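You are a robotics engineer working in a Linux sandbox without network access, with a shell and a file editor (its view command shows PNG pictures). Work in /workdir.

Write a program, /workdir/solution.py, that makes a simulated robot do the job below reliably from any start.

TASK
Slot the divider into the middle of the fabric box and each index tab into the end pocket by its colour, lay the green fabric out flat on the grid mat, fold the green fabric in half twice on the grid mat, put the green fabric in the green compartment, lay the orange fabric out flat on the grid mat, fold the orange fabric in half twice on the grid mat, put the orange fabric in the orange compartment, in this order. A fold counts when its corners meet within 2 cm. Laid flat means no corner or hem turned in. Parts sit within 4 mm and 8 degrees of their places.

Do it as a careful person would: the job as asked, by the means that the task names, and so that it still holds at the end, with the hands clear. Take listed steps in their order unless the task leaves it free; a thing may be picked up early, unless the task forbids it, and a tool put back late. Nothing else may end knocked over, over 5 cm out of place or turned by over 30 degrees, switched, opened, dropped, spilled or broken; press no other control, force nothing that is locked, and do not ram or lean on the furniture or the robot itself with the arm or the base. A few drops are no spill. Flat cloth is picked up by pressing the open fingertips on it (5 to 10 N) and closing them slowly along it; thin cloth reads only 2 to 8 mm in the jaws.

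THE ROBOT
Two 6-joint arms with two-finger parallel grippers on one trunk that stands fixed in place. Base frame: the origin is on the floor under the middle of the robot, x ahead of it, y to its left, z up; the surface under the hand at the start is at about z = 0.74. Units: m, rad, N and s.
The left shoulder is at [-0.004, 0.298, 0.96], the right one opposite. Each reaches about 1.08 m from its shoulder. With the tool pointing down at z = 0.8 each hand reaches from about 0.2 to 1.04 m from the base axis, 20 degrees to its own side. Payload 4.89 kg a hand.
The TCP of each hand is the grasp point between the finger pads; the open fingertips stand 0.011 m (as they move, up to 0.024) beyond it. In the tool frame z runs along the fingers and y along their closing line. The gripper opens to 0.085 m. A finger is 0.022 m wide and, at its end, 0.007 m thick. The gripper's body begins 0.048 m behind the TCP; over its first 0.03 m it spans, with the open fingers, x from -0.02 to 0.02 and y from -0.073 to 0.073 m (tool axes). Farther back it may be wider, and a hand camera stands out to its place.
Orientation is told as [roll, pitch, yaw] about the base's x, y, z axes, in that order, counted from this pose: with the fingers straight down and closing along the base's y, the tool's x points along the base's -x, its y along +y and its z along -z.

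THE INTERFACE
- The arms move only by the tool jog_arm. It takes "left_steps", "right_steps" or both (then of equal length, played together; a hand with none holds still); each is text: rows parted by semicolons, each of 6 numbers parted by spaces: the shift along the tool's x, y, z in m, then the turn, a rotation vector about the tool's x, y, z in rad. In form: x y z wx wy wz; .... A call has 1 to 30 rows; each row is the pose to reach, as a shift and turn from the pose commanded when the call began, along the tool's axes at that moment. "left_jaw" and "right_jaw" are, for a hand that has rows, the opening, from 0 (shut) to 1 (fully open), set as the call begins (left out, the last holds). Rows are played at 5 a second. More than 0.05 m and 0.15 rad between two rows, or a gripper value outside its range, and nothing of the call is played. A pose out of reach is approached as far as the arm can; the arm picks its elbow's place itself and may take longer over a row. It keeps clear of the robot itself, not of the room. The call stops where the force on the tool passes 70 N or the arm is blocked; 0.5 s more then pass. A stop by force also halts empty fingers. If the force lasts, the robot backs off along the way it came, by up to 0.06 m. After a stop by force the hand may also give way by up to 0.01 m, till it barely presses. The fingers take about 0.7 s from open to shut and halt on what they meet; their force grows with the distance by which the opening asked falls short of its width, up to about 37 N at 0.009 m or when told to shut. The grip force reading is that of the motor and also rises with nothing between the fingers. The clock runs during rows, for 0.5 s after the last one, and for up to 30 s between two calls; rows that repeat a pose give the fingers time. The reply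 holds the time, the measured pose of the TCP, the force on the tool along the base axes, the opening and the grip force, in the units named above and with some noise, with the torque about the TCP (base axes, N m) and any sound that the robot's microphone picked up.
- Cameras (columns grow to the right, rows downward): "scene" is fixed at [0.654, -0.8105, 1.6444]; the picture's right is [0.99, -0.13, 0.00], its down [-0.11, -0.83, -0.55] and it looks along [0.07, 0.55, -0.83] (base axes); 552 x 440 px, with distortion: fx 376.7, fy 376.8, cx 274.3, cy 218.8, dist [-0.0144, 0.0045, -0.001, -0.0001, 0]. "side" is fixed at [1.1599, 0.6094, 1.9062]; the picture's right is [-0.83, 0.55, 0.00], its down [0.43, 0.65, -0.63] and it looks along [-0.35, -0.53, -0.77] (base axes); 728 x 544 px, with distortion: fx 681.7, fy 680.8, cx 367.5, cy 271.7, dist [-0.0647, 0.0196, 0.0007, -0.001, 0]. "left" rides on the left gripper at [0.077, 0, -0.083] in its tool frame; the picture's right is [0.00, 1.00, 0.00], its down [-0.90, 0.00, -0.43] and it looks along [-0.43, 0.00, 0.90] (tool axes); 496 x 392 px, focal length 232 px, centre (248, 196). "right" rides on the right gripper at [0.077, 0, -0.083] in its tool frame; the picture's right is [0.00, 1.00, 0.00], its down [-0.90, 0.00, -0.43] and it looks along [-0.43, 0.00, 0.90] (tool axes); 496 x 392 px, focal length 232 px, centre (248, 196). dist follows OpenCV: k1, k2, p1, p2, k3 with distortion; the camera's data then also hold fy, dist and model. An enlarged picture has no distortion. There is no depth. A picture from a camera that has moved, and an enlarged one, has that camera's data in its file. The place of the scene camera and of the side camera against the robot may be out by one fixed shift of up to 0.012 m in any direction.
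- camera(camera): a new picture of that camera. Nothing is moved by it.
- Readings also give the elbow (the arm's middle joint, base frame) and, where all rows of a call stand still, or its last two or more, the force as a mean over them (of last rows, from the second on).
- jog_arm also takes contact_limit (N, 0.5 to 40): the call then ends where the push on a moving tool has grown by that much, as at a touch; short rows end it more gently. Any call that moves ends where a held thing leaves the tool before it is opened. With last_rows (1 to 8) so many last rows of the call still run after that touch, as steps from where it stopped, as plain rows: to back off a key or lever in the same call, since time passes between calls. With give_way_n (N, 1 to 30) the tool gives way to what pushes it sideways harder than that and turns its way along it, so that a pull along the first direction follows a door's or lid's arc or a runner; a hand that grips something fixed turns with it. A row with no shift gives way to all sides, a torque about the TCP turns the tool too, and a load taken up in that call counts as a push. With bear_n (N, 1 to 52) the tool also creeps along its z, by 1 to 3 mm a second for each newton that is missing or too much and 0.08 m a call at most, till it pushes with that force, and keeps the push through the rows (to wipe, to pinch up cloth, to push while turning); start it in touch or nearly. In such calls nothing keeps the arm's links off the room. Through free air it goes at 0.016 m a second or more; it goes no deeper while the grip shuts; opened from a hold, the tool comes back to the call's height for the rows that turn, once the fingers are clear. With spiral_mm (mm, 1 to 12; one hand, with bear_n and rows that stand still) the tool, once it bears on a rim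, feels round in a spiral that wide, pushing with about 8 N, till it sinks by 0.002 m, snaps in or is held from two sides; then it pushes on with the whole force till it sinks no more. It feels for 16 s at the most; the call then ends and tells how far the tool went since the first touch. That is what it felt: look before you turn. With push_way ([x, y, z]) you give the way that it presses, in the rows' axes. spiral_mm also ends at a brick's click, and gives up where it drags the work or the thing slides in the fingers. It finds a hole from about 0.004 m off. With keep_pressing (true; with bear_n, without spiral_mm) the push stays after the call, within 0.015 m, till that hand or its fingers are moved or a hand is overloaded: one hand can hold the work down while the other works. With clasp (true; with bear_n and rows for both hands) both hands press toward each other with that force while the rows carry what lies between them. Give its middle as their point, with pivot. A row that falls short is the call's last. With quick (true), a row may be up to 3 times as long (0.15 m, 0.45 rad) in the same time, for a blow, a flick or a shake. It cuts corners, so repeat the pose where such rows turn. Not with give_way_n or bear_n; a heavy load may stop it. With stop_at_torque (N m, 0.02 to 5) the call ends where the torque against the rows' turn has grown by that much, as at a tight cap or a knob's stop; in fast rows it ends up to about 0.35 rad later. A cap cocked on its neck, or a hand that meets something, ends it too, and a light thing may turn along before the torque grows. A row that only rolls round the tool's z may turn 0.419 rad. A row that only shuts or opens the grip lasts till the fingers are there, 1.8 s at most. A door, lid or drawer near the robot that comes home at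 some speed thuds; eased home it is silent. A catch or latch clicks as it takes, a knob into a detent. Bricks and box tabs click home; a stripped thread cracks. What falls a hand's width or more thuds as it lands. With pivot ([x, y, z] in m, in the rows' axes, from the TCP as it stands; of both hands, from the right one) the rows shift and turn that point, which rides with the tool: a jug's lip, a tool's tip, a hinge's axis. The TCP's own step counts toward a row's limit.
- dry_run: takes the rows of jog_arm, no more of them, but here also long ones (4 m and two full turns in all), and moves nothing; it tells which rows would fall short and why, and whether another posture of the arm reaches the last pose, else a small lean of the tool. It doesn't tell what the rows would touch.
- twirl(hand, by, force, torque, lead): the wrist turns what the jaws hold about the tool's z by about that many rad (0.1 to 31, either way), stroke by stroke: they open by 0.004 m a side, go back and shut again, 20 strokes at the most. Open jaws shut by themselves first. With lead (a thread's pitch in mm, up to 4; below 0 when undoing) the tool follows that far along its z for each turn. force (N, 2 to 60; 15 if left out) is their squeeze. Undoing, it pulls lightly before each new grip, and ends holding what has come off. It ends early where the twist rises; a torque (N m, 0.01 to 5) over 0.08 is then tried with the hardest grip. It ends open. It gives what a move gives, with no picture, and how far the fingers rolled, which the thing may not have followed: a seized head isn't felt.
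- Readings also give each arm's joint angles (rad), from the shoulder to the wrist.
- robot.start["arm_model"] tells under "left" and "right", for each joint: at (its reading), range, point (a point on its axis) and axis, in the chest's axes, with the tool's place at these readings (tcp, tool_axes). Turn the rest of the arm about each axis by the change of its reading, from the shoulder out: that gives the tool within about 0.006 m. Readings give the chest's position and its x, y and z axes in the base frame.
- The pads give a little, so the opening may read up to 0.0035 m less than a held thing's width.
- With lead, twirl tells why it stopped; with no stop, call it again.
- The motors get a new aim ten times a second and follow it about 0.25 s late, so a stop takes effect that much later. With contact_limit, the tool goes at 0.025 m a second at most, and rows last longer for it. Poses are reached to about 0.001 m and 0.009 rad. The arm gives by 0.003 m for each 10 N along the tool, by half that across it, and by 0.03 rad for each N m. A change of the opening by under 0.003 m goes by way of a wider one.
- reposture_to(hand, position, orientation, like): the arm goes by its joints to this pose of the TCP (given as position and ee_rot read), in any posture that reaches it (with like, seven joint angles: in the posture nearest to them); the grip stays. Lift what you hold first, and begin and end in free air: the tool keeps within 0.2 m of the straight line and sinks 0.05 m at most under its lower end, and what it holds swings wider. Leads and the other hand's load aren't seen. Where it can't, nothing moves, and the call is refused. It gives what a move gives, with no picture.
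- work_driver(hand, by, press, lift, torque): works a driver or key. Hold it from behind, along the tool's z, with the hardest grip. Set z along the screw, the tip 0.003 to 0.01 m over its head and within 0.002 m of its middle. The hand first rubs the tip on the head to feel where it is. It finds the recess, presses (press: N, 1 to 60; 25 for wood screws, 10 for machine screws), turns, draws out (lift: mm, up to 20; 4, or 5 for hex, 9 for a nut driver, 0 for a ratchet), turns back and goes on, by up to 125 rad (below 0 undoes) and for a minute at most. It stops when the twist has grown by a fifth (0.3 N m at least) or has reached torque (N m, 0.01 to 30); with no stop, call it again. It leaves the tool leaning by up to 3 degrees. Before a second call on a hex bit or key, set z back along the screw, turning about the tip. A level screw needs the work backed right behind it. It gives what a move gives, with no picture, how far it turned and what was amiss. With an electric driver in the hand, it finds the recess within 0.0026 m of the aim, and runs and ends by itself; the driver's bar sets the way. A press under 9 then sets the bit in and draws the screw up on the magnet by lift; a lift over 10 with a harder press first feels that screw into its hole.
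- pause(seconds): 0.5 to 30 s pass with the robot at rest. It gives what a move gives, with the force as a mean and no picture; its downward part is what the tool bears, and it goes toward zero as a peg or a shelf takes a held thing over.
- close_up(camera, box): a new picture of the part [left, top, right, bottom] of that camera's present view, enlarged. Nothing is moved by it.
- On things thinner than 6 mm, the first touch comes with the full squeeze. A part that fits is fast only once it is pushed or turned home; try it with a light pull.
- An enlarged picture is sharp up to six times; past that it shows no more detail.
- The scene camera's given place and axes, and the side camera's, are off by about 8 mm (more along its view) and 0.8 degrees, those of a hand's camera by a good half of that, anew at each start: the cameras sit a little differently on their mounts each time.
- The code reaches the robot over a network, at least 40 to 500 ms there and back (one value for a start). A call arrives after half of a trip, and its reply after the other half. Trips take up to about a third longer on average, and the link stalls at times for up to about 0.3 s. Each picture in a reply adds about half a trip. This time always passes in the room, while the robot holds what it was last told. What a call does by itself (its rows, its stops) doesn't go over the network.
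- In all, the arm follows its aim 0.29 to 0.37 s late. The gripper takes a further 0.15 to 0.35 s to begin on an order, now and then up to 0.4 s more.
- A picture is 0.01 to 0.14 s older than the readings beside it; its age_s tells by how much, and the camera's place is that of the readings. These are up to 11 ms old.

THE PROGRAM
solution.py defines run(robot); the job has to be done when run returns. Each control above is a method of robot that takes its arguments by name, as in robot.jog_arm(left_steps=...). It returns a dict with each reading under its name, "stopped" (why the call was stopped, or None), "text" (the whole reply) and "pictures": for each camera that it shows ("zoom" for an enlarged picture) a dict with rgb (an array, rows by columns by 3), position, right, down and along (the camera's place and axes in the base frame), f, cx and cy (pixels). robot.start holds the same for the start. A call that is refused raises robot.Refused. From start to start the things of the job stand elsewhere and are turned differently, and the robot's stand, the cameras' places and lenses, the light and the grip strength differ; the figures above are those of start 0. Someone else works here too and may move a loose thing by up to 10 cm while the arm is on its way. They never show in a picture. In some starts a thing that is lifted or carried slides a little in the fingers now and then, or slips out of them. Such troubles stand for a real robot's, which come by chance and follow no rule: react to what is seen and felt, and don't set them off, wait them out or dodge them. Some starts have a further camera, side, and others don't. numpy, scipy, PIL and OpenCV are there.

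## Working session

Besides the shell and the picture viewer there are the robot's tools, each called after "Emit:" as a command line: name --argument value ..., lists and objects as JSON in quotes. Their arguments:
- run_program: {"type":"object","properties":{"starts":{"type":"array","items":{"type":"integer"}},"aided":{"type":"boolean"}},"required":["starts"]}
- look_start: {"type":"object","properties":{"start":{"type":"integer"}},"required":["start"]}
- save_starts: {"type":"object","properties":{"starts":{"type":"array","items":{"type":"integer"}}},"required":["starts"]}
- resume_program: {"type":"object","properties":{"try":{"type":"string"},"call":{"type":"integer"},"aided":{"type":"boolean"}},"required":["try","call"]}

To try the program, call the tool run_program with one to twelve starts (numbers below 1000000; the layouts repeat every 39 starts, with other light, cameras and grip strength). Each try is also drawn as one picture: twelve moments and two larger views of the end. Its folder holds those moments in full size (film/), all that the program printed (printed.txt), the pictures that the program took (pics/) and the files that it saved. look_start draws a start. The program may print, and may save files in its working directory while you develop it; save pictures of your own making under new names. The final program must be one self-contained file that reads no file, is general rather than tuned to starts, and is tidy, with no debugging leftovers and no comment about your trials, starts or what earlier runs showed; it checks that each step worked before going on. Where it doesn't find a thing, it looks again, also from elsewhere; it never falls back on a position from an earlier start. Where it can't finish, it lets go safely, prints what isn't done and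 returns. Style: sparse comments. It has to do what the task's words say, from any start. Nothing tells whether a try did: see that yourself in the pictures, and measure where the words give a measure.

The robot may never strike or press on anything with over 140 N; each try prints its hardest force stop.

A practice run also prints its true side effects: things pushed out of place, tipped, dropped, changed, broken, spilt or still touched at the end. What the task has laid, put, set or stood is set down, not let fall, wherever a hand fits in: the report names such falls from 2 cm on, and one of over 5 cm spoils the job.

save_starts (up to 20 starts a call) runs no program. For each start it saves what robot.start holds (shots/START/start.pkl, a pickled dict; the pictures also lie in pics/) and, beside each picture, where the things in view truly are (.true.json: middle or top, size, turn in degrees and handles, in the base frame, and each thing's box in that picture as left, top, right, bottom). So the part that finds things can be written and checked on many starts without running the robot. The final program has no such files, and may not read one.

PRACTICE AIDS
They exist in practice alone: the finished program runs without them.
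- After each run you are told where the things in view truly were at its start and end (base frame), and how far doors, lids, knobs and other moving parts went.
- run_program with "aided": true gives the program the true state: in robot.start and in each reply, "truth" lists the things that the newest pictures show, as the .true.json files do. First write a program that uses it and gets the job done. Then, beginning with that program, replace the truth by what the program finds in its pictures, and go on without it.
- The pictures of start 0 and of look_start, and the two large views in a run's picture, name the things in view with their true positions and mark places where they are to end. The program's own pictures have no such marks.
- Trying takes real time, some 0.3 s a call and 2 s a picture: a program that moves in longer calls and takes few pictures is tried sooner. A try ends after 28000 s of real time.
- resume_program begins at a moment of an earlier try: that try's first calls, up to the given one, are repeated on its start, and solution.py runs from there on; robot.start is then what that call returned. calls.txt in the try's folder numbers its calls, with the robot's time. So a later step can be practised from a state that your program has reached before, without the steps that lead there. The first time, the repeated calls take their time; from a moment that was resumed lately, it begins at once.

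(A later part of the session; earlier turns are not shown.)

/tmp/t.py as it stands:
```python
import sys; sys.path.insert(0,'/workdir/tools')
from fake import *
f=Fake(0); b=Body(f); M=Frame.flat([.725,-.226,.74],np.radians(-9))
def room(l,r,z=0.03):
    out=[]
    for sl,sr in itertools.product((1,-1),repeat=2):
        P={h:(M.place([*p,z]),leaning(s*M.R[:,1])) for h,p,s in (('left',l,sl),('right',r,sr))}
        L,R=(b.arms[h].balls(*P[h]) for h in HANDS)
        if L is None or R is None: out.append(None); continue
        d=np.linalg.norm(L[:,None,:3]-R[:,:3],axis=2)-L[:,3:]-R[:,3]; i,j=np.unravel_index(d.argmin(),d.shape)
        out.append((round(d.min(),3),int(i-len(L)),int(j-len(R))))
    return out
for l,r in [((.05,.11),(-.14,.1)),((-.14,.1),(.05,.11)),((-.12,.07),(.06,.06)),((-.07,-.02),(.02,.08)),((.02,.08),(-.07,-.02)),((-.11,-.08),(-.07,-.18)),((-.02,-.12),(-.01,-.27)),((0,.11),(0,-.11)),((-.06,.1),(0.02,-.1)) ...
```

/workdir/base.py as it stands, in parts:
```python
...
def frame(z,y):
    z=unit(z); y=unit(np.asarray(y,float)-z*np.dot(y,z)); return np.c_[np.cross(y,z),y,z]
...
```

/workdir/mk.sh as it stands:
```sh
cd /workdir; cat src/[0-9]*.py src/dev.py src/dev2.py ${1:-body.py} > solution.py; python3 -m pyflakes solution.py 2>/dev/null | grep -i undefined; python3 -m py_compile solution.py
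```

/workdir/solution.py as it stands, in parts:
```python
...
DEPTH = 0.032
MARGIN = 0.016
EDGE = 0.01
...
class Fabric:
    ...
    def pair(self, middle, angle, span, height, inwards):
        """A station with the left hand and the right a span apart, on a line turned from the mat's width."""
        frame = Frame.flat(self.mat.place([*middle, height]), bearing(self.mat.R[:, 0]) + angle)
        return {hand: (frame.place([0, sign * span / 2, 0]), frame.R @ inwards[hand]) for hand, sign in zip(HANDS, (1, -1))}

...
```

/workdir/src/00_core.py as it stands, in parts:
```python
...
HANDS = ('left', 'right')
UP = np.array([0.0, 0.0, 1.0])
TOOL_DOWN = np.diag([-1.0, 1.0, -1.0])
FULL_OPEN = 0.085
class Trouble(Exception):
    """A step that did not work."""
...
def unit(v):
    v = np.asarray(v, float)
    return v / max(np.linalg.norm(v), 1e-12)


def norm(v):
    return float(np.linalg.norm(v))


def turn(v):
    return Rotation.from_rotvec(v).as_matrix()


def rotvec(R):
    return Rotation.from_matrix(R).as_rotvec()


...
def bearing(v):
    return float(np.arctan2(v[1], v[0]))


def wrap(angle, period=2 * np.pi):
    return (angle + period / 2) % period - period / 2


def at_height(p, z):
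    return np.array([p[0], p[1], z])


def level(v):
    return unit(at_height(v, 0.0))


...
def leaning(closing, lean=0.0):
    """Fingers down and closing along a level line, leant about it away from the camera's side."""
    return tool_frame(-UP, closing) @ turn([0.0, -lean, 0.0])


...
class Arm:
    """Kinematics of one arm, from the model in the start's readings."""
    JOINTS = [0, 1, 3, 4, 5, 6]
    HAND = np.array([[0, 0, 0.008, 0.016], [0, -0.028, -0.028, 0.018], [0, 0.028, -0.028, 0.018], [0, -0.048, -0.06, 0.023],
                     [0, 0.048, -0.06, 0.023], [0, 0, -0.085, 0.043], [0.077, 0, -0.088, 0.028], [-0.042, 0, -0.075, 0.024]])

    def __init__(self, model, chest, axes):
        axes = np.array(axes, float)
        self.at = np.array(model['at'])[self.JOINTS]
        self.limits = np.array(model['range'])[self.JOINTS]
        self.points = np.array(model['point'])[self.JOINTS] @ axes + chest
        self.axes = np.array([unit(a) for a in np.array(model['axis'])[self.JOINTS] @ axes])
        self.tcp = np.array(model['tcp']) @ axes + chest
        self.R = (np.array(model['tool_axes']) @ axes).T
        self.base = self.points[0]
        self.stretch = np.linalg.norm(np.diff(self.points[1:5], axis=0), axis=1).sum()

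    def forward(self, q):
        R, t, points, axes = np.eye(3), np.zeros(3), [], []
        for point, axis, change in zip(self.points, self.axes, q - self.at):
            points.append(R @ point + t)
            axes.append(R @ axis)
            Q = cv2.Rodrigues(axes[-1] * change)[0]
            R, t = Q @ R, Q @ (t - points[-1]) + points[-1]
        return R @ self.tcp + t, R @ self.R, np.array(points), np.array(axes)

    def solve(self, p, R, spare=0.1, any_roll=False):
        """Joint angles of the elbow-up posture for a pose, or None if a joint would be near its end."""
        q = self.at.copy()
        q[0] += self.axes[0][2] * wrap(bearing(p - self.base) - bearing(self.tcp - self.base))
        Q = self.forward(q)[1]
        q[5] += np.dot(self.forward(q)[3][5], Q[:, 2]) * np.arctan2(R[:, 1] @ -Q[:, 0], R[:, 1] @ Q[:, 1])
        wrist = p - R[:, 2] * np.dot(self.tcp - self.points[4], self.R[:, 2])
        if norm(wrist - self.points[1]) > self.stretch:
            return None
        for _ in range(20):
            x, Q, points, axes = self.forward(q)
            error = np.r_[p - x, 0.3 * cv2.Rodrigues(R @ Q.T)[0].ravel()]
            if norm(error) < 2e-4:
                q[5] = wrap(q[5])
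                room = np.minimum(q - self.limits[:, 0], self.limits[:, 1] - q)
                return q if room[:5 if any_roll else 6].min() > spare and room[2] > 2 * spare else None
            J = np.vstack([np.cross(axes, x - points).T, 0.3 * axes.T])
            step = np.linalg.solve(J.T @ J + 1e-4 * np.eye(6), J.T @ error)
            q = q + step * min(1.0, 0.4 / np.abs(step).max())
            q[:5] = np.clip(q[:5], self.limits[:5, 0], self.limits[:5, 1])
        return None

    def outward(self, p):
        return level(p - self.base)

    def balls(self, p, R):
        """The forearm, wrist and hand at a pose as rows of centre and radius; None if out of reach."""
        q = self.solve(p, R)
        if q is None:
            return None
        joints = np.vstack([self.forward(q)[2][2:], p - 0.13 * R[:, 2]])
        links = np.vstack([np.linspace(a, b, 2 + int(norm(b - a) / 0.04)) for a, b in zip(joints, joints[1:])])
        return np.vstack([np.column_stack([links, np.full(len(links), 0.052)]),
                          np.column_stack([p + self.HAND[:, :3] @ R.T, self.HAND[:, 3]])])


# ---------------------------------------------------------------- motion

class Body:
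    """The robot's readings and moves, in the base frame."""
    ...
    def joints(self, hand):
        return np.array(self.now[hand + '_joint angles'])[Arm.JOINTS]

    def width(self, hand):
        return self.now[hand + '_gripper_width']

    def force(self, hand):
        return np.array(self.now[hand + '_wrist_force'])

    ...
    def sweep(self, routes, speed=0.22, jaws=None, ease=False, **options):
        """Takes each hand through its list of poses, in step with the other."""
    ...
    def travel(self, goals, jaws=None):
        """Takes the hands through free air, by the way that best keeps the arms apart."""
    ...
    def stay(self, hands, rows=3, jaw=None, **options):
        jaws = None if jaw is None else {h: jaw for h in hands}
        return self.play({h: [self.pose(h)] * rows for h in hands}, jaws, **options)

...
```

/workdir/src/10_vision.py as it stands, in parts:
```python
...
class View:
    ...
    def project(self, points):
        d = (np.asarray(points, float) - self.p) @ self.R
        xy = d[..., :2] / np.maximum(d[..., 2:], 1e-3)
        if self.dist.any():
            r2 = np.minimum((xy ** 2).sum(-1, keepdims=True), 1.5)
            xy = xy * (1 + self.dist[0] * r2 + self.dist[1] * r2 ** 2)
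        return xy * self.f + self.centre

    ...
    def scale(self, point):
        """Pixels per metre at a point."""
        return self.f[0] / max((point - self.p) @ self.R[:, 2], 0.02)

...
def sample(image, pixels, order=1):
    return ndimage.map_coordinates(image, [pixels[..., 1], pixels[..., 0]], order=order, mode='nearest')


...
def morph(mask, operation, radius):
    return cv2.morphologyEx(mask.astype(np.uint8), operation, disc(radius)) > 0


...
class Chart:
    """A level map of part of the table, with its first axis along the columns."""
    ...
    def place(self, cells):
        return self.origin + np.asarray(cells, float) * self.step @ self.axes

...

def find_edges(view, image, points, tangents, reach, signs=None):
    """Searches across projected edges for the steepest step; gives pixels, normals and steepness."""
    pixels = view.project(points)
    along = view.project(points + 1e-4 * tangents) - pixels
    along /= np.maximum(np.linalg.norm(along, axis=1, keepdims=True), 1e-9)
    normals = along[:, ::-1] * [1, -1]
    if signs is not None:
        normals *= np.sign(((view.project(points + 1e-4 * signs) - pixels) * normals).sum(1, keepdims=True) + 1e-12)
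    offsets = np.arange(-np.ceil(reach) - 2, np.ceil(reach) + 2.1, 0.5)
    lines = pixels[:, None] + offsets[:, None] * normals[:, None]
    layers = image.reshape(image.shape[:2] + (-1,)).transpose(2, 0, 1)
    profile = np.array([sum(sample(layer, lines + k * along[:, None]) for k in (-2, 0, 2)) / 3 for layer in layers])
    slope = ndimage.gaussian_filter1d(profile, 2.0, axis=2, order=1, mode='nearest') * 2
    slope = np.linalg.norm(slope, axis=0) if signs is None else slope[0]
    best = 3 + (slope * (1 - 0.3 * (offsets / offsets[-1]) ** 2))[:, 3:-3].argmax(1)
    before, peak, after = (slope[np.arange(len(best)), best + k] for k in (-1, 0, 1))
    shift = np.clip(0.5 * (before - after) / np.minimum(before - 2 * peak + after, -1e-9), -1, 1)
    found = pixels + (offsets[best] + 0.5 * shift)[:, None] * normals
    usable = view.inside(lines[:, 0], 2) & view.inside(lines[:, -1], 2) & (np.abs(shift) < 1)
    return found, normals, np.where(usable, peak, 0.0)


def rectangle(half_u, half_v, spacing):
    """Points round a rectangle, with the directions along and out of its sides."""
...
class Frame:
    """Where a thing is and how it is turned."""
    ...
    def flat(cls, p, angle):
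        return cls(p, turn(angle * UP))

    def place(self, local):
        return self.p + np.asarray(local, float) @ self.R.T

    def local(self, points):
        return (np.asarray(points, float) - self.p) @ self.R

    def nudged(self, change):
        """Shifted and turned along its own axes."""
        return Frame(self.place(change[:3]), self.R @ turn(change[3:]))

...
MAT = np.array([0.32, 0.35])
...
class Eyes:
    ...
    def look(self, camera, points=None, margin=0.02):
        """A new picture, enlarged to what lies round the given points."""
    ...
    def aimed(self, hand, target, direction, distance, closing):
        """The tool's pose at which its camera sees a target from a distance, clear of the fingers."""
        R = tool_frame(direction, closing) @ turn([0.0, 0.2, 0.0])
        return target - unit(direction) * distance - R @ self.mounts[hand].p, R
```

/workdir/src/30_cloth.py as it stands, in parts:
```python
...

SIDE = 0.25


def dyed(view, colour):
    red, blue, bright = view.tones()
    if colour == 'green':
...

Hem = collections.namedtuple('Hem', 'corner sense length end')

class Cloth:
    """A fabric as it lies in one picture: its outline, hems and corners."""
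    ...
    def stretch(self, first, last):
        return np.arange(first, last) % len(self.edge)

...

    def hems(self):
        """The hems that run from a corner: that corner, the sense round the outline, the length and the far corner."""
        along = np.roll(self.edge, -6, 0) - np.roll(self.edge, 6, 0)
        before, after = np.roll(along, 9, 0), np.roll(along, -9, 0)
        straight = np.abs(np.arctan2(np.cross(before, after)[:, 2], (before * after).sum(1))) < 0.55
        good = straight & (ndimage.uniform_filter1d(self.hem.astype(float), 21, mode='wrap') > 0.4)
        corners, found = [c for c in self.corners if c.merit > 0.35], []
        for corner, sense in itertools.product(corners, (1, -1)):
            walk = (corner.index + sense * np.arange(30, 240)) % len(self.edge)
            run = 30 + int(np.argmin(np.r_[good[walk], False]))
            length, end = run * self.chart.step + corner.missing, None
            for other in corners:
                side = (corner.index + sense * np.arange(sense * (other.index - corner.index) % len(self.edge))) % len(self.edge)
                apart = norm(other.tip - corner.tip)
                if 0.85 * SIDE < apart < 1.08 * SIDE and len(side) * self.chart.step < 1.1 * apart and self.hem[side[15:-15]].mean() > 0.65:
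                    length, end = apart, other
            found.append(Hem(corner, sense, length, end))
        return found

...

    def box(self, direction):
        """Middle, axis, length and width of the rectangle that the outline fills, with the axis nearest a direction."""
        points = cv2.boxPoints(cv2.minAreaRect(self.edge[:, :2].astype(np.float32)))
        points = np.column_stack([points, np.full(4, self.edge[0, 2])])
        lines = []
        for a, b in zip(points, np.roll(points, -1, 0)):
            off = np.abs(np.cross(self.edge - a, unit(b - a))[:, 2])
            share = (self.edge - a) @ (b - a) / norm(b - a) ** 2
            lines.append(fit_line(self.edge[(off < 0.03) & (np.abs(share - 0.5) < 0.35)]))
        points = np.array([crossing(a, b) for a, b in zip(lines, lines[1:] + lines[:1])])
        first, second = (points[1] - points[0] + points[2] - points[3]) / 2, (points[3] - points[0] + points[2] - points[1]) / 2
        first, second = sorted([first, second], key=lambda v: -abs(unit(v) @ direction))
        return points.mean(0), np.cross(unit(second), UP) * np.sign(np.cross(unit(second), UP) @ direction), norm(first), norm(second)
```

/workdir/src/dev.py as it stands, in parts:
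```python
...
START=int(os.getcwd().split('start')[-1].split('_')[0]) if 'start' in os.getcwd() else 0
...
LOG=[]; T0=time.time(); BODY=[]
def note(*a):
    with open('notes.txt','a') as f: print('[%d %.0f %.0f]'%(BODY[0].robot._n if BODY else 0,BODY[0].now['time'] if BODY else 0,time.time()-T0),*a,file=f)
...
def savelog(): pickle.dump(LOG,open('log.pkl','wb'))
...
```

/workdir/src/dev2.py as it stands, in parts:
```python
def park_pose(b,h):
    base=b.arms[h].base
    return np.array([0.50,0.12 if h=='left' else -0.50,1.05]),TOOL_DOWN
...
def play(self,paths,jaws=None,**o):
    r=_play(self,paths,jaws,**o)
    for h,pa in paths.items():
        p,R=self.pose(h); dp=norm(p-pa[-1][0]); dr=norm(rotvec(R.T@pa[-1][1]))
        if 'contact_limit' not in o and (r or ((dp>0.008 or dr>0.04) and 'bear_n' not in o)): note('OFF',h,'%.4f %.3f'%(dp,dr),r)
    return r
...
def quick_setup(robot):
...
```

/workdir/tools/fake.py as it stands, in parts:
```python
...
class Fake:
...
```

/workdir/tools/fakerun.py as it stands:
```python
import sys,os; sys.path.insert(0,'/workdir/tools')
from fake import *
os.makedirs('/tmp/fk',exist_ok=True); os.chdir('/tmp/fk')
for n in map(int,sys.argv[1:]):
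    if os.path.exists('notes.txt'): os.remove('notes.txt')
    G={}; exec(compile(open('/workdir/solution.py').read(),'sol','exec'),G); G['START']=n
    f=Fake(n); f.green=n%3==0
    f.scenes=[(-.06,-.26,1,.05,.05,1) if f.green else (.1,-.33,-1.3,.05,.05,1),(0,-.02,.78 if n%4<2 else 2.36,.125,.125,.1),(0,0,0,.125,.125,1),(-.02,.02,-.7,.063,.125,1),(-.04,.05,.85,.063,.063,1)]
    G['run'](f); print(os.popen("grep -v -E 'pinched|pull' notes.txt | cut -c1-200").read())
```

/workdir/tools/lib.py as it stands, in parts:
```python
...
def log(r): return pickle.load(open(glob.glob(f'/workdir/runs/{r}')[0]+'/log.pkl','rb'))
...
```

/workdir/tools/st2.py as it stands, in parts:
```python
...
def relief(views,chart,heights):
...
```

```bash
cd /workdir && cp src/00_core.py /tmp/core_old.py && cp src/40_fabric.py old_fabric12.py && python3 - <<'E'
s=open('src/00_core.py').read()
a=s.index("        self.base = self.points[0]"); b=s.index("    def forward(self, q):")
s=s[:a]+"""        self.base = self.points[0]
        self.hand_length = np.dot(self.tcp - self.points[4], self.R[:, 2])
        self.wrist = self.tcp - self.hand_length * self.R[:, 2]
        self.normal = self.axes[1]
        self.in_plane = UP + 1j * np.cross(self.normal, UP)
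        self.senses = np.sign(np.r_[self.axes[0] @ UP, self.axes[1:4] @ self.normal, 1, 1])
        self.wrist_side = np.sign(np.cross(self.R[:, 2], self.normal) @ self.axes[4])
        self.sixth_by_fifth = np.cross(self.axes[4], self.axes[5])

"""+s[b:]
a=s.index("    def solve(self"); b=s.index("    def outward(self")
s=s[:a]+'''    def solve(self, p, R, spare=0.1, any_roll=False):
        """Joint angles for a pose in the arm's first posture, or None if a joint would be near its end."""
        wrist = p - self.hand_length * R[:, 2] - self.base
        offset = (self.wrist - self.base) @ self.normal / np.hypot(*wrist[:2])
        swing = bearing(wrist) + np.arccos(np.clip(offset, -1, 1)) - bearing(self.normal)
        back = turn(-swing * UP)
        pitch = np.angle(1j * self.wrist_side * (back @ R[:, 2] @ self.in_plane).conjugate() ** -1 / (self.axes[4] @ self.in_plane))
        shoulder, upper, fore = np.diff(self.points[:4], axis=0) @ self.in_plane
        target = back @ wrist @ self.in_plane - shoulder + (self.points[3] - self.wrist) @ self.in_plane * np.exp(1j * pitch)
        cosine = (abs(target) ** 2 - abs(upper) ** 2 - abs(fore) ** 2) / abs(2 * upper * fore)
        if abs(cosine) > 1:
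            return None
        elbow = np.copysign(np.arccos(cosine), np.angle(fore / upper)) - np.angle(fore / upper)
        lift = np.angle(target / (upper + fore * np.exp(1j * elbow)))
        rest = turn(-pitch * self.normal) @ back @ R @ self.R.T
        fifth, sixth = rest @ self.axes[5], self.axes[4] @ rest
        changes = [swing, lift, elbow, pitch - lift - elbow, np.arctan2(fifth @ self.sixth_by_fifth, fifth @ self.axes[5]),
                   np.arctan2(sixth @ self.sixth_by_fifth, sixth @ self.axes[4])]
        middle = self.limits.mean(1)
        q = middle + wrap(self.at + self.senses * changes - middle)
        room = self.limits[:, 1] - middle - np.abs(q - middle)
        return q if room[:5 if any_roll else 6].min() > spare and room[2] > 2 * spare else None

'''+s[b:]
s=s.replace("1j * self.wrist_side * (back @ R[:, 2] @ self.in_plane).conjugate() ** -1 /","-1j * self.wrist_side * (back @ R[:, 2] @ self.in_plane) /")
s=s.replace("    return Rotation.from_rotvec(v).as_matrix()","    return cv2.Rodrigues(np.array(v, float))[0]")
s=s.replace("np.column_stack([links, np.full(len(links), 0.052)])","np.column_stack([links, np.linspace(0.085, 0.052, len(links)) ** 0])") if 0 else s
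a=s.index("        joints = np.vstack([self.forward(q)[2][2:]"); b=s.index("# ---------------------------------------------------------------- motion")
s=s[:a]+'''        joints = np.column_stack([np.vstack([self.forward(q)[2][2:5], p - np.outer([self.hand_length, 0.13], R[:, 2])]), self.LINKS])
        links = [np.linspace(a, b, 2 + int(norm(b - a) / 0.04)) for a, b in zip(joints, joints[1:])]
        return np.vstack(links + [np.column_stack([p + self.HAND[:, :3] @ R.T, self.HAND[:, 3]])])


'''+s[b:]
s=s.replace("    HAND = np.array([[0, 0, 0.008","    LINKS = [0.075, 0.075, 0.065, 0.058, 0.05]\n    HAND = np.array([[0, 0, 0.008")
open('src/00_core.py','w').write(s)
E
cat > /tmp/t2.py <<'E'
import sys; sys.path.insert(0,'/workdir/tools')
from fake import *
import time
O={}; exec(open('/tmp/core_old.py').read(),O)
for n in (0,5,17):
  f=Fake(n); b=Body(f); ob=O['Body'](f); rng=np.random.default_rng(0); worst=0; dis=0; t=0;k=0
  for i in range(300):
    h=HANDS[i%2]; p=np.array([.7,-.1,.9])+rng.uniform(-.25,.25,3); R=turn(rng.normal(0,.3,3)*[1,1,0])@turn(UP*rng.uniform(-3,3))@TOOL_DOWN
    t0=time.time(); q=b.arms[h].solve(p,R); t+=time.time()-t0; q0=ob.arms[h].solve(p,R)
    if (q is None)!=(q0 is None): dis+=1
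    elif q is not None: worst=max(worst,np.abs(q-q0).max()); k+=1
  print(n,k,worst,dis,t/300)
E
python3 /tmp/t2.py; python3 /tmp/t.py | sed 's/np.float64//g'
```

```text
0 204 0.0024399855460333075 0 0.00038574616114298504
5 204 0.002448481063130059 0 0.0003831283251444499
17 204 0.002976899864463922 0 0.0003725910186767578
(0.05, 0.11) (-0.14, 0.1) [((-0.018), -17, -13), ((-0.019), -2, -2), ((-0.018), -17, -13), ((-0.018), -17, -13)]
(-0.14, 0.1) (0.05, 0.11) [((-0.023), -13, -17), ((-0.023), -13, -17), ((-0.023), -13, -17), ((-0.023), -13, -17)]
(-0.12, 0.07) (0.06, 0.06) [((-0.03), -13, -17), ((-0.03), -13, -17), ((-0.03), -13, -17), ((-0.03), -13, -17)]
(-0.07, -0.02) (0.02, 0.08) [((-0.109), -13, -19), ((-0.109), -13, -19), ((-0.109), -13, -19), ((-0.109), -13, -19)]
(0.02, 0.08) (-0.07, -0.02) [((0.007), -15, -13), ((0.007), -15, -13), ((0.007), -15, -13), ((0.007), -15, -13)]
(-0.11, -0.08) (-0.07, -0.18) [((-0.019), -13, -15), None, ((-0.019), -13, -15), None]
(-0.02, -0.12) (-0.01, -0.27) [None, None, None, None]
(0, 0.11) (0, -0.11) [((0.078), -5, -4), None, ((0.078), -4, -4), None]
(-0.06, 0.1) (0.02, -0.1) [((0.085), -5, -4), None, ((0.085), -4, -4), None]
```

```bash
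cd /workdir && python3 - <<'E'
s=open('src/10_vision.py').read()
a=s.index("def find_edges(")
s=s[:a]+'''def relief(views, chart, heights):
    """The height over each cell of a chart at which the views agree best, and how much they still differ there."""
    size = chart.points.shape[1::-1]
    cells = np.float32([[0, 0], [size[0], 0], size, [0, size[1]]])
    inks, costs = [], []
    for view in views:
        mm = view.scale(chart.points.mean((0, 1))) / 1000
        ink = np.log(view.rgb[..., ::2].astype(np.float32) + 8)
        ink = cv2.GaussianBlur(ink, (0, 0), 0.7 * mm) - cv2.GaussianBlur(ink, (0, 0), 3 * mm)
        inks.append(ink / np.sqrt(cv2.GaussianBlur((ink ** 2).sum(-1), (0, 0), 4 * mm) + 0.0004)[..., None])
    for z in heights:
        maps = [cv2.getPerspectiveTransform(cells, np.float32(view.project(chart.place(cells) + z * UP))) for view in views]
        laid = [cv2.warpPerspective(ink, M, size, flags=cv2.INTER_LINEAR | cv2.WARP_INVERSE_MAP) for ink, M in zip(inks, maps)]
        spread = sum((a - b) ** 2 for a, b in itertools.combinations(laid, 2)) / len(laid) ** 2
        costs.append(cv2.GaussianBlur(spread[..., 0] + spread[..., 1], (0, 0), 0.0035 / chart.step))
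    costs = np.array(costs)
    best = np.clip((costs + np.float32(np.abs(heights))[:, None, None]).argmin(0), 1, len(heights) - 2)
    below, cost, above = (np.take_along_axis(costs, best[None] + k, 0)[0] for k in (-1, 0, 1))
    shift = np.clip(0.5 * (below - above) / np.maximum(below - 2 * cost + above, 1e-6), -1, 1)
    return heights[best] + shift * (heights[1] - heights[0]), cost


'''+s[a:]
open('src/10_vision.py','w').write(s)

s=open('src/30_cloth.py').read()
s=s.replace("SIDE = 0.25\n","SIDE = 0.25\nDEPTH = 0.032\nMARGIN = 0.016\nEDGE = 0.011\n")
s=s.replace("Hem = collections.namedtuple('Hem', 'corner sense length end')","Spot = collections.namedtuple('Spot', 'point closing bulk index merit corner')")
a=s.index("    def hems(self):"); b=s.index("    def box(self")
s=s[:a]+'''    def add_relief(self, views, mat):
        """Measures how high the fabric stands over the mat."""
        low, high = self.edge.min(0), self.edge.max(0)
        self.map = Chart(at_height((low + high) / 2, mat.p[2]), (high - low)[:2] / 2 + 0.03, 0.0012)
        height, cost = relief(views, self.map, np.arange(-0.006, 0.0301, 0.0012))
        cloth = sample(morph(self.mask, cv2.MORPH_DILATE, 12), self.chart.cell(self.map.points), 0)
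        bare = ~cloth & (np.abs(mat.local(self.map.points)[..., :2]) < MAT / 2 - 0.008).all(-1) & (np.abs(height) < 0.004)
        terms = (self.map.points - self.middle) * [1, 1, 0] + UP
        if bare.sum() > 2000:
            known = terms[bare][::20]
            plane = least_squares(lambda x: np.r_[known @ x - height[bare][::20], 0.3 * x[:2]], np.zeros(3), loss='cauchy', f_scale=0.0004).x
            height -= terms @ plane
        self.height = np.where(cost < 0.3, height, 0.03)

    def under(self, point, closing):
        """The share of the fingertips that would be on the cloth at a pinch, and how high the cloth is there."""
        patch = point + np.linspace(-0.024, 0.024, 13)[:, None, None] * closing + np.linspace(-0.012, 0.012, 7)[:, None] * np.cross(UP, closing)
        on = sample(self.mask, self.chart.cell(patch), 0)
        heights = sample(self.height, self.map.cell(patch))[on]
        return min(on[:2].mean(), on[-2:].mean()), np.percentile(heights, 85) if on.any() else 0.0

    def spots(self):
        """Places to pinch; the best take a single layer at a true corner, the next best at a hem."""
        found = []
        for corner, sense in itertools.product(self.corners, (1, -1)):
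            point = corner.tip + corner.side(sense) * (MARGIN + 1.4 * corner.missing) + corner.side(-sense) * DEPTH
            found.append(Spot(point, corner.side(-sense), corner.inward, corner.index, 0.45 + 0.6 * corner.merit, corner))
        for i in range(0, len(self.edge), 12):
            point, along, inward = self.spot(i)
            near = self.stretch(i - 24, i + 25)
            straight = np.abs((self.edge[near] - point) @ inward).max() < 0.004
            merit = 0.25 + 0.35 * self.hem[near].mean() * straight
            if self.seen[near].all():
                found.append(Spot(point + DEPTH * inward, inward, inward, i, merit, None))
                if straight:
                    found.append(Spot(point + EDGE * inward, along, inward, i, merit, None))
        spots = []
        for spot in found:
            cover, height = self.under(spot.point, spot.closing)
            if cover > 0.7:
                spots.append(spot._replace(merit=spot.merit * np.interp(height, [0.003, 0.007, 0.02], [1, 0.4, 0.2])))
        return spots

    def share_hem(self, first, second):
        """Whether one straight hem runs between two spots."""
        start, end = min((first.index, second.index), (second.index, first.index), key=lambda ends: (ends[1] - ends[0]) % len(self.edge))
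        between = self.stretch(start, start + (end - start) % len(self.edge))
        return len(between) > 60 and len(between) * self.chart.step < 1.06 * norm(self.edge[end] - self.edge[start]) and self.hem[between].mean() > 0.55

    def is_flat(self):
        corners = sorted(self.corners[:4], key=lambda c: c.index)
        return (len(corners) == 4 and self.area > 0.93 * SIDE ** 2 and max(c.missing for c in corners) < 0.006
                and all(abs(norm(a.tip - b.tip) - SIDE) < 0.016 for a, b in zip(corners, corners[1:] + corners[:1])))

'''+s[b:]
open('src/30_cloth.py','w').write(s)
E
cat > src/40_fabric.py <<'E'


# ---------------------------------------------------------------- handling the fabrics

FINGERTIP = 0.0245
PLEAT = 0.034
HOLDING = 0.0007


def raised(pose, by):
    return pose[0] + by * UP, pose[1]


class Grip:
    """One hand's pinch: the fingers close along 'inward', which points to the bulk of the cloth."""

    def __init__(self, arm, point, inward, side, tilt=0.0):
        self.arm, self.point, self.inward, self.side, self.tilt = arm, point, inward, side, tilt
        self.table, self.roll = point[2], 0.0

    def start(self):
        self.roll = 0.0
        return self.pose(self.point, self.inward)

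    def pose(self, point, inward):
        """The fingertips at a point, leant out no more than the reach asks; None if that does not help."""
        out, down = self.arm.outward(point), point[2] < self.table + 0.03
        axis = inward * np.sign(np.cross(out, inward)[2]) if down else np.cross(UP, out)
        for lean in (0.0, 0.08, 0.16, 0.25, 0.35) + (() if down else (0.5, 0.65, 0.8)):
            R = turn(-axis * lean) @ leaning(self.side * inward, self.tilt)
            p = point - R @ [-0.009 * np.clip(R[2, 0] / 0.2, -1, 1), 0, FINGERTIP]
            q = self.arm.solve(p + (0.06 * UP + 0.012 * out if down else 0.025 * out), R, any_roll=True)
            if q is not None:
                self.roll += wrap(q[5] - self.roll)
                return p, turn(self.arm.forward(q)[3][5] * (np.clip(self.roll, -2.85, 2.85) - self.roll)) @ R
        return None


class Course:
    """The way on which two hands lift a sheet and lay it down, so that it trails behind them; 'end' is their last place."""

    def __init__(self, grips, end, lead, hang):
        left, right = (grips[hand].point for hand in HANDS)
        self.span, self.end, self.lead, self.hang = norm(left - right), end, lead, hang
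        self.start = Frame.flat((left + right) / 2, bearing(left - right) - np.pi / 2)
        self.inwards = {hand: grips[hand].inward @ self.start.R for hand in HANDS}

    def station(self, frame):
        return {hand: (frame.place([0, sign * self.span / 2, 0]), frame.R @ self.inwards[hand]) for hand, sign in zip(HANDS, (1, -1))}

    def before_end(self, steps):
        return [self.station(self.end.nudged([-self.lead * s, 0, z, 0, 0, 0])) for s, z in steps]

    def rising(self, height):
        shift, swing = self.end.place([-self.lead * 0.6 * self.hang, 0, 0]) - self.start.p, rotvec(self.start.R.T @ self.end.R)
        return [self.station(Frame(self.start.p + s * shift + z * height * UP, self.start.R @ turn(s * swing)))
                for s, z in ((0.1, 0.45), (0.4, 0.8), (0.7, 0.95), (1.0, 1.0))]

    def sinking(self):
        return self.before_end(((self.hang + 0.055, self.hang + 0.04), (self.hang + 0.03, self.hang - 0.005), (0.035, 0.04), (-0.01, 0.012), (0.0, 0.004)))

    def checkpoints(self):
        return self.rising(self.hang + 0.06)[:2] + self.sinking()[::3]


class Fabric:
    """Spreads one fabric on the mat, folds it and puts it away."""

    def __init__(self, cell, colour):
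        self.cell, self.body, self.eyes, self.mat, self.colour = cell, cell.body, cell.eyes, cell.mat, colour
        self.held, self.left_at = {}, []

    def on_mat(self, u, v, angle=0.0):
        return self.mat.nudged([u, v, 0, 0, 0, angle])

    def tip(self, hand):
        p, R = self.body.pose(hand)
        return p + FINGERTIP * R[:, 2]

    def look_down(self, near, points, slant=0.0):
        pose = self.eyes.aimed('right', near, 0.1 * self.body.arms['right'].outward(near) + slant - UP, 0.42, self.mat.R[:, 1])
        self.body.travel({'right': pose, 'left': self.cell.park('left')}, {hand: FULL_OPEN for hand in HANDS})
        return self.eyes.look('right', points, 0.03, tag='slant' if np.any(slant) else 'survey')

    def survey(self, near):
        """The fabric from above, with its relief; looks again, and elsewhere, till all of it is in the picture."""
        for attempt in range(4):
            near = at_height(near, self.mat.p[2])
            view = self.look_down(near, near + rectangle(0.15, 0.17, 0.05)[0] @ self.mat.R.T)
            try:
                cloth = Cloth(view, self.colour, near + 0.002 * UP, free=self.cell.free)
            except Trouble:
                near = self.cell.find_heap(self.colour)
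                continue
            if cloth.seen.mean() > 0.98 or attempt >= 2:
                cloth.add_relief([view] + [self.look_down(near, cloth.edge, 0.28 * way) for way in self.mat.R.T[1::-1]], self.mat)
                return cloth
            near = cloth.middle
        raise Trouble('the %s fabric is not in view' % self.colour)

    def rate(self, grips, stations):
        """How well these grips can be taken and carried through the stations; None if they cannot."""
        score, trial = 0.0, {hand: copy.copy(grip) for hand, grip in grips.items()}
        for station in [None] + stations:
            poses = {hand: grip.pose(*station[hand]) if station else grip.start() for hand, grip in trial.items()}
            if None in poses.values() or not all(self.cell.clear(*pose) for pose in poses.values()):
                return None
            room = self.body.room(poses) if len(poses) == 2 else 1.0
            if room < 0.012:
                return None
            score += min(room, 0.06) - 0.3 * sum(1 + R[2, 2] for _, R in poses.values())
            score -= sum(0.003 * abs(grip.roll) + 0.2 * max(abs(grip.roll) - 2.7, 0) for grip in trial.values())
        return score

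    def choose(self, wanted, plan, tilts=(0.0,)):
        """The best grips for a dict of hand: (point, inward), judged there and at the stations that plan(grips) gives."""
        middle = np.mean([point for point, _ in wanted.values()], axis=0)
        for tilt in tilts:
            options = []
            for sides in itertools.product((1, -1), repeat=len(wanted)):
                grips = {}
                for side, (hand, (point, inward)) in zip(sides, wanted.items()):
                    away = np.sign(leaning(side * inward)[:, 0] @ (point - middle))
                    grips[hand] = Grip(self.body.arms[hand], at_height(point, self.mat.p[2]), inward, side, tilt * away)
                score = self.rate(grips, plan(grips))
                if score is not None:
                    options.append((score, grips))
            if options:
                return max(options, key=lambda option: option[0])[1]
        return None

    def pinch(self, grips, opening=PLEAT):
        if grips is None:
            raise Trouble('the %s fabric is out of reach' % self.colour)
        body = self.body
        poses = {hand: grip.start() for hand, grip in grips.items()}
        body.travel({hand: raised(pose, 0.06) for hand, pose in poses.items()}, {hand: opening for hand in grips})
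        self.held = dict(grips)
        body.sweep({hand: [raised(pose, 0.004)] for hand, pose in poses.items()}, 0.12)
        body.stay(grips, 4, bear_n=7)
        body.stay(grips, 5, 0.0, bear_n=7)
        body.sweep({hand: [raised(body.pose(hand), 0.025)] for hand in grips}, 0.1)
        note('pinched', [(h, body.width(h), body.now[h + '_gripper_force']) for h in grips])
        self.check_hold()

    def check_hold(self):
        if any(self.body.width(hand) < HOLDING for hand in self.held):
            raise Trouble('the %s fabric is not in the fingers' % self.colour)

    def carry(self, stations, speed=0.2, **options):
        """Takes the held points through stations, each a dict of hand: (point, inward)."""
        routes = {hand: [grip.pose(*s[hand]) for s in stations] for hand, grip in self.held.items()}
        if any(pose is None for route in routes.values() for pose in route):
            raise Trouble('the way with the %s fabric is out of reach' % self.colour)
        stopped = self.body.sweep(routes, speed, **options)
        for hand, grip in self.held.items():
            grip.point, grip.inward = stations[-1][hand]
        self.check_hold()
        if stopped:
            raise Trouble(stopped)

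    def smooth_out(self, force=3):
        """Undoes the pleats: opens the fingers while they press, and draws the slack outward."""
        body, opening = self.body, PLEAT + 0.006
        body.stay(self.held, 3, bear_n=force)
        body.stay(self.held, 5, opening, bear_n=force)
        paths = {}
        for hand, grip in self.held.items():
            p, R = body.pose(hand)
            paths[hand] = [(p - grip.side * level(R[:, 1]) * s * (opening / 2 + 0.003), R) for s in np.linspace(0.25, 1, 4)]
        body.play(paths, bear_n=force)
        self.let_go(opening, 0)

    def let_go(self, opening=0.03, rows=3):
        body = self.body
        if rows:
            body.stay(self.held, rows, opening)
        poses = {hand: body.pose(hand) for hand in self.held}
        body.sweep({hand: [(p - 0.06 * R[:, 2], R)] for hand, (p, R) in poses.items()}, 0.15, {hand: opening for hand in poses})
        self.left_at, self.held = [grip.point for grip in self.held.values()], {}

    def set_down(self):
        """Lays whatever is still held on the mat and opens the fingers."""
        body = self.body
        empty = [hand for hand in self.held if not HOLDING < body.width(hand) < 0.02]
        self.left_at = [grip.point for grip in self.held.values()]
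        self.held = {hand: grip for hand, grip in self.held.items() if hand not in empty}
        if empty:
            body.sweep({hand: [raised(body.pose(hand), 0.05)] for hand in empty}, jaws={hand: PLEAT for hand in empty})
        if not self.held:
            return
        if len(self.held) == 1:
            body.travel({hand: self.cell.park(hand) for hand in HANDS if hand not in self.held})
        middle = np.mean([self.tip(hand) for hand in self.held], axis=0)
        goal = self.mat.place([-0.05, 0.03, 0.012])
        shifts = [at_height(goal - middle, 0.0), goal - middle]
        body.sweep({hand: [(body.pose(hand)[0] + shift, body.pose(hand)[1]) for shift in shifts] for hand in self.held}, 0.15)
        self.let_go()

    def tauten(self, most):
        """Draws the hands apart till the cloth pulls; gives the span that is just taut."""
        p, R = self.body.pose('right')
        away = level(self.tip('right') - self.tip('left'))
        self.body.play({'right': [(p + away * s, R) for s in np.arange(0.004, max(most, 0.01), 0.004)]}, contact_limit=2.0)
        self.check_hold()
        pull = (self.body.force('left') - self.body.force('right')) @ away / 2
        span = norm(self.tip('right') - self.tip('left'))
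        note('taut %.3f %.3f %.1f' % (span, norm(self.body.pose('right')[0] - p), pull))
        return span - 0.003 - 0.0006 * np.clip(pull, 0, 12)

    def lay_out(self, grips, course):
        """Hangs the fabric from both hands, taut, and lays it down."""
        self.pinch(grips)
        course.span -= 0.008
        self.carry(course.rising(0.3), ease=True)
        course.span = self.tauten(0.35 - course.span)
        self.carry(course.sinking()[:1], ease=True)
        self.cell.snapshot('sheet')
        self.carry(course.sinking()[1:], 0.12)
        self.smooth_out()

    def hang_out(self, spots):
        """Hangs the fabric from the right hand by its best spot, and trails it across the mat."""
        station = lambda u, v, z: {'right': (self.mat.place([u, v, z]), self.mat.R[:, 1])}
        for spot in sorted(spots, key=lambda spot: -spot.merit):
            wanted = (spot.corner.tip + 0.036 * spot.bulk, spot.bulk) if spot.corner else (spot.point, spot.closing)
            grips = self.choose({'right': wanted}, lambda _: [station(-0.02, -0.16, 0.0)])
            if grips:
                break
        note('hang', self.mat.local(spot.point)[:2].round(2), '%.2f' % spot.merit, bool(spot.corner))
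        self.pinch(grips)
        grip = self.held['right']
        self.carry([{'right': (grip.point + 0.25 * UP, grip.inward)}, station(-0.05, 0.0, 0.41)], ease=True)
        self.carry([station(-0.06, 0.17, 0.36)], ease=True)
        self.carry([station(-0.06, 0.155, 0.32), station(-0.02, -0.14, 0.04), station(-0.02, -0.16, 0.004)], 0.15)
        self.smooth_out()

    def plan_lay(self, cloth, spots):
        """The most promising pair of spots that the hands can take: its score, the grips and their course."""
        arm, pairs = self.body.arms['left'], []
        for left in spots:
            if Grip(arm, left.point, left.closing, 1).start() is None:
                continue
            for right in spots:
                span, line = norm(left.point - right.point), unit(left.point - right.point)
                if span > 0.105 and line @ self.mat.R[:, 1] > -0.15:
                    shared = cloth.share_hem(left, right)
                    score = left.merit + right.merit + min(span, 0.22) * (3.0 if shared else 1.5) - 0.3 * (span > 0.27)
                    score += 0.08 * shared * sum(abs(spot.closing @ line) < 0.5 for spot in (left, right))
                    pairs.append((score, left, right, shared))
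        tried = []
        for score, left, right, shared in sorted(pairs, key=lambda pair: -pair[0]):
            points, line = np.array([left.point, right.point]), unit(left.point - right.point)
            if sum(np.abs(points - other).max() < 0.03 for other in tried) >= 3:
                continue
            if len(tried) > 60:
                break
            tried.append(points)
            ahead, span = np.cross(line, UP), norm(points[0] - points[1])
            lead = -1 if (left.bulk + right.bulk + 10 * (cloth.middle - points.mean(0))) @ ahead > 0 else 1
            aside = shared * (bool(left.corner) - bool(right.corner)) * max(SIDE / 2 - MARGIN - span / 2, 0)
            end = self.on_mat(-0.025, 0.02, 0.12).nudged([lead * (SIDE / 2 - DEPTH), aside, 0, 0, 0, 0])
            course = lambda grips: Course(grips, end, lead, SIDE - DEPTH if shared else SIDE)
            wanted = {hand: (spot.point, spot.closing * np.sign(spot.closing @ (spot.bulk - 0.3 * sign * line)))
                      for hand, spot, sign in zip(HANDS, (left, right), (1, -1))}
            grips = self.choose(wanted, lambda grips: course(grips).checkpoints(), (0.0, 0.2, 0.38))
            if grips:
                note('pair %.2f/%.2f n%d' % (score, max(p[0] for p in pairs), len(tried)), 'hem' * bool(shared), lead, 't%.1f' % grips['left'].tilt,
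                     *['%s%s%.2f h%.1f' % (self.mat.local(s.point)[:2].round(2), 'C' if s.corner else 'd' if s.closing is s.bulk else 'e', s.merit, 1000 * cloth.under(s.point, s.closing)[1]) for s in (left, right)])
                mark([(s.point, s.closing) for s in (left, right)])
                return min(left.merit, right.merit), grips, course(grips)
        return None

    def spread(self, near, tries=14):
        cloth, idle, hung = self.survey(near), 0, False
        for k in range(tries + 1):
            note('cloth %.4f' % cloth.area, ['%s %.2f %.0f' % (self.mat.local(c.tip)[:2].round(2), c.merit, 1000 * c.missing) for c in cloth.corners])
            if cloth.is_flat() or k == tries or self.body.now['time'] > TIME_LIMIT:
                return cloth
            used = lambda spot: any(norm(spot.point - point) < 0.05 for point in self.left_at)
            spots = [spot._replace(merit=spot.merit - 0.2 * used(spot) + self.cell.chance.uniform(0, 0.05)) for spot in cloth.spots()]
            plan = self.plan_lay(cloth, spots) if idle < 3 else None
            hung = plan is None or (plan[0] < 0.2 and not hung)
            try:
                if hung:
                    self.hang_out(spots)
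                else:
                    self.lay_out(*plan[1:])
            except Trouble as trouble:
                note(trouble)
                self.set_down()
            before, cloth = cloth, self.survey(self.mat.place([-0.03, 0.0, 0.0]) if self.mat.local(self.left_at[0])[1] > -0.2 else cloth.middle)
            idle = 0 if hung else idle + (cloth.area < min(before.area + 0.003, 0.048))
E
cat >> src/dev2.py <<'E'
def mark(x):
    for e in LOG[::-1]:
        if e['tag']=='survey': e['grips']=x; break
E
cat > body.py <<'E'
TIME_LIMIT=235
class Cell:
    def __init__(s,robot):
        s.body,s.eyes,s.mat=quick_setup(robot); s.chance=np.random.default_rng(START)
    def park(s,h): return park_pose(s.body,h)
    def free(s,p): return s.mat.local(p)[...,1]<0.19
    def find_heap(s,c): return np.array([.62,-.47,.74] if c=='green' else [.79,-.54,.74])
    def clear(s,p,R):
        c=s.mat.local(p+Arm.HAND[:,:3]@R.T); r=Arm.HAND[:,3]
        return not ((c[:,1]+r>0.19)&(c[:,2]-r<0.06)).any()
    def snapshot(s,tag):
        c=s.eyes.fixed[-1]; s.eyes.look(c,[s.body.pose(h)[0]+dz*UP for h in HANDS for dz in (0,-0.25) if s.body.width(h)<0.02],0.08,tag=tag)
def chain(robot):
    cell=Cell(robot); mat=cell.mat; U,V=mat.R[:,0],mat.R[:,1]
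    col=['green','orange'][START%2]
    f=Fabric(cell,col)
    cloth=f.spread(cell.find_heap(col))
    note('FLAT' if cloth.is_flat() else 'NOT')
def run(robot):
    try: chain(robot)
    except Exception: note(traceback.format_exc())
    savelog()
E
sh mk.sh; sed -i 's/f.green=n%3==0/f.green=n%2==0/; s/(0,-.02,.78 if n%4<2 else 2.36,.125,.125,.1),/(-.03,-.02,.78 if n%4<2 else 2.36,.125,.125,0),(-.02,.02,.12 if n%3 else 1.7,.125,.125,.1),/' tools/fakerun.py; sed -i 's/s._n>6/s._n>6/' tools/fake.py; time python3 tools/fakerun.py 0 1 2 3
```

```text
[12 17 2] cloth 0.0101 ['[ 0.01 -0.24] 0.96 0', '[-0.05 -0.33] 0.95 1', '[-0.13 -0.28] 0.95 0', '[-0.07 -0.19] 0.94 1']
[12 17 2] hang [-0.09 -0.28] 1.06 True
[30 49 4] cloth 0.0314 ['[-0.03  0.16] 0.94 0']
[30 49 5] pair 1.95/1.95 n1  1 t0.0 [-0.04  0.12]C1.02 h1.2 [0.11 0.  ]e0.65 h2.4
[38 72 5] taut 0.350 0.168 -0.6
[51 91 7] cloth 0.0510 ['[-0.13 -0.12] 0.95 0', '[0.09 0.16] 0.93 0', '[-0.16  0.13] 0.91 1']
[51 91 8] pair 2.41/2.41 n2 hem 1 t0.2 [-0.12  0.1 ]d0.64 h1.2 [0.07 0.13]C1.01 h0.2
[59 114 9] taut 0.329 0.156 -0.6
[72 132 10] cloth 0.0620 ['[-0.12 -0.12] 0.95 1', '[0.12 0.12] 0.95 1', '[-0.12  0.12] 0.94 0', '[ 0.12 -0.12] 0.93 0']
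[72 132 10] FLAT

[12 17 2] cloth 0.0098 ['[ 0.04 -0.29] 0.91 0', '[ 0.13 -0.27] 0.91 0', '[ 0.07 -0.39] 0.91 0', '[ 0.16 -0.36] 0.89 0']
[12 17 2] hang [ 0.07 -0.32] 1.04 True
[31 53 3] cloth 0.0309 ['[-0.03  0.16] 0.95 1']
[31 53 4] pair 1.97/1.97 n1  1 t0.0 [-0.04  0.12]C1.05 h0.9 [0.1 0. ]e0.64 h1.7
[39 75 4] taut 0.349 0.172 0.2
[52 95 6] cloth 0.0510 ['[-0.16  0.13] 0.94 1', '[0.09 0.16] 0.93 0', '[ 0.12 -0.09] 0.91 2']
[52 95 7] pair 2.89/2.89 n1 hem 1 t0.2 [-0.14  0.1 ]C1.06 h0.6 [0.08 0.12]C1.02 h1.1
[60 117 8] taut 0.329 0.140 0.2
[73 136 10] cloth 0.0620 ['[-0.12 -0.12] 0.95 0', '[ 0.12 -0.12] 0.93 0', '[0.12 0.12] 0.93 1', '[-0.12  0.12] 0.91 2']
[73 136 10] FLAT

[12 17 2] cloth 0.0101 ['[ 0.01 -0.24] 0.96 0', '[-0.07 -0.19] 0.95 0', '[-0.13 -0.28] 0.95 1', '[-0.05 -0.33] 0.95 0']
[12 17 2] hang [-0.06 -0.22] 1.06 True
[31 56 3] cloth 0.0312 ['[-0.21 -0.02] 0.91 1']
[31 56 4] pair 1.93/1.93 n1  -1 t0.2 [-0.17 -0.01]C1.04 h0.7 [-0.07 -0.14]e0.65 h0.3
[39 80 5] taut 0.337 0.196 -0.5
[52 99 6] cloth 0.0508 ['[-0.16  0.13] 0.94 2', '[ 0.12 -0.09] 0.93 1', '[0.09 0.16] 0.92 1']
[52 99 7] pair 2.41/2.41 n1 hem 1 t0.2 [-0.14  0.1 ]C1.05 h0.9 [0.06 0.12]d0.60 h1.0
[60 122 8] taut 0.332 0.160 -0.5
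[73 141 10] cloth 0.0620 ['[-0.12  0.12] 0.94 1', '[ 0.12 -0.12] 0.94 0', '[0.12 0.12] 0.93 1', '[-0.12 -0.12] 0.93 0']
[73 141 10] FLAT

[12 18 2] cloth 0.0097 ['[ 0.13 -0.27] 0.90 0', '[ 0.04 -0.3 ] 0.90 1', '[ 0.16 -0.36] 0.89 0', '[ 0.07 -0.39] 0.88 0']
[12 18 2] hang [ 0.08 -0.3 ] 1.03 True
[31 53 3] cloth 0.0309 ['[-0.21 -0.02] 0.94 0']
[31 53 4] pair 1.95/1.95 n1  -1 t0.0 [-0.06  0.11]e0.62 h0.5 [-0.17 -0.03]C1.06 h0.5
[39 76 5] taut 0.347 0.172 -0.4
[52 95 6] cloth 0.0509 ['[-0.13 -0.12] 0.95 0', '[0.09 0.16] 0.93 0', '[-0.16  0.13] 0.90 2']
[52 95 7] pair 2.42/2.42 n2 hem 1 t0.2 [-0.13  0.1 ]d0.61 h0.6 [0.07 0.13]C1.03 h0.3
[60 117 7] taut 0.329 0.148 -0.4
[73 136 9] cloth 0.0620 ['[-0.12 -0.12] 0.95 1', '[ 0.12 -0.12] 0.93 0', '[0.12 0.12] 0.92 1', '[-0.12  0.12] 0.92 1']
[73 136 9] FLAT

real	0m40.423s
user	0m39.670s
sys	0m1.009s
```

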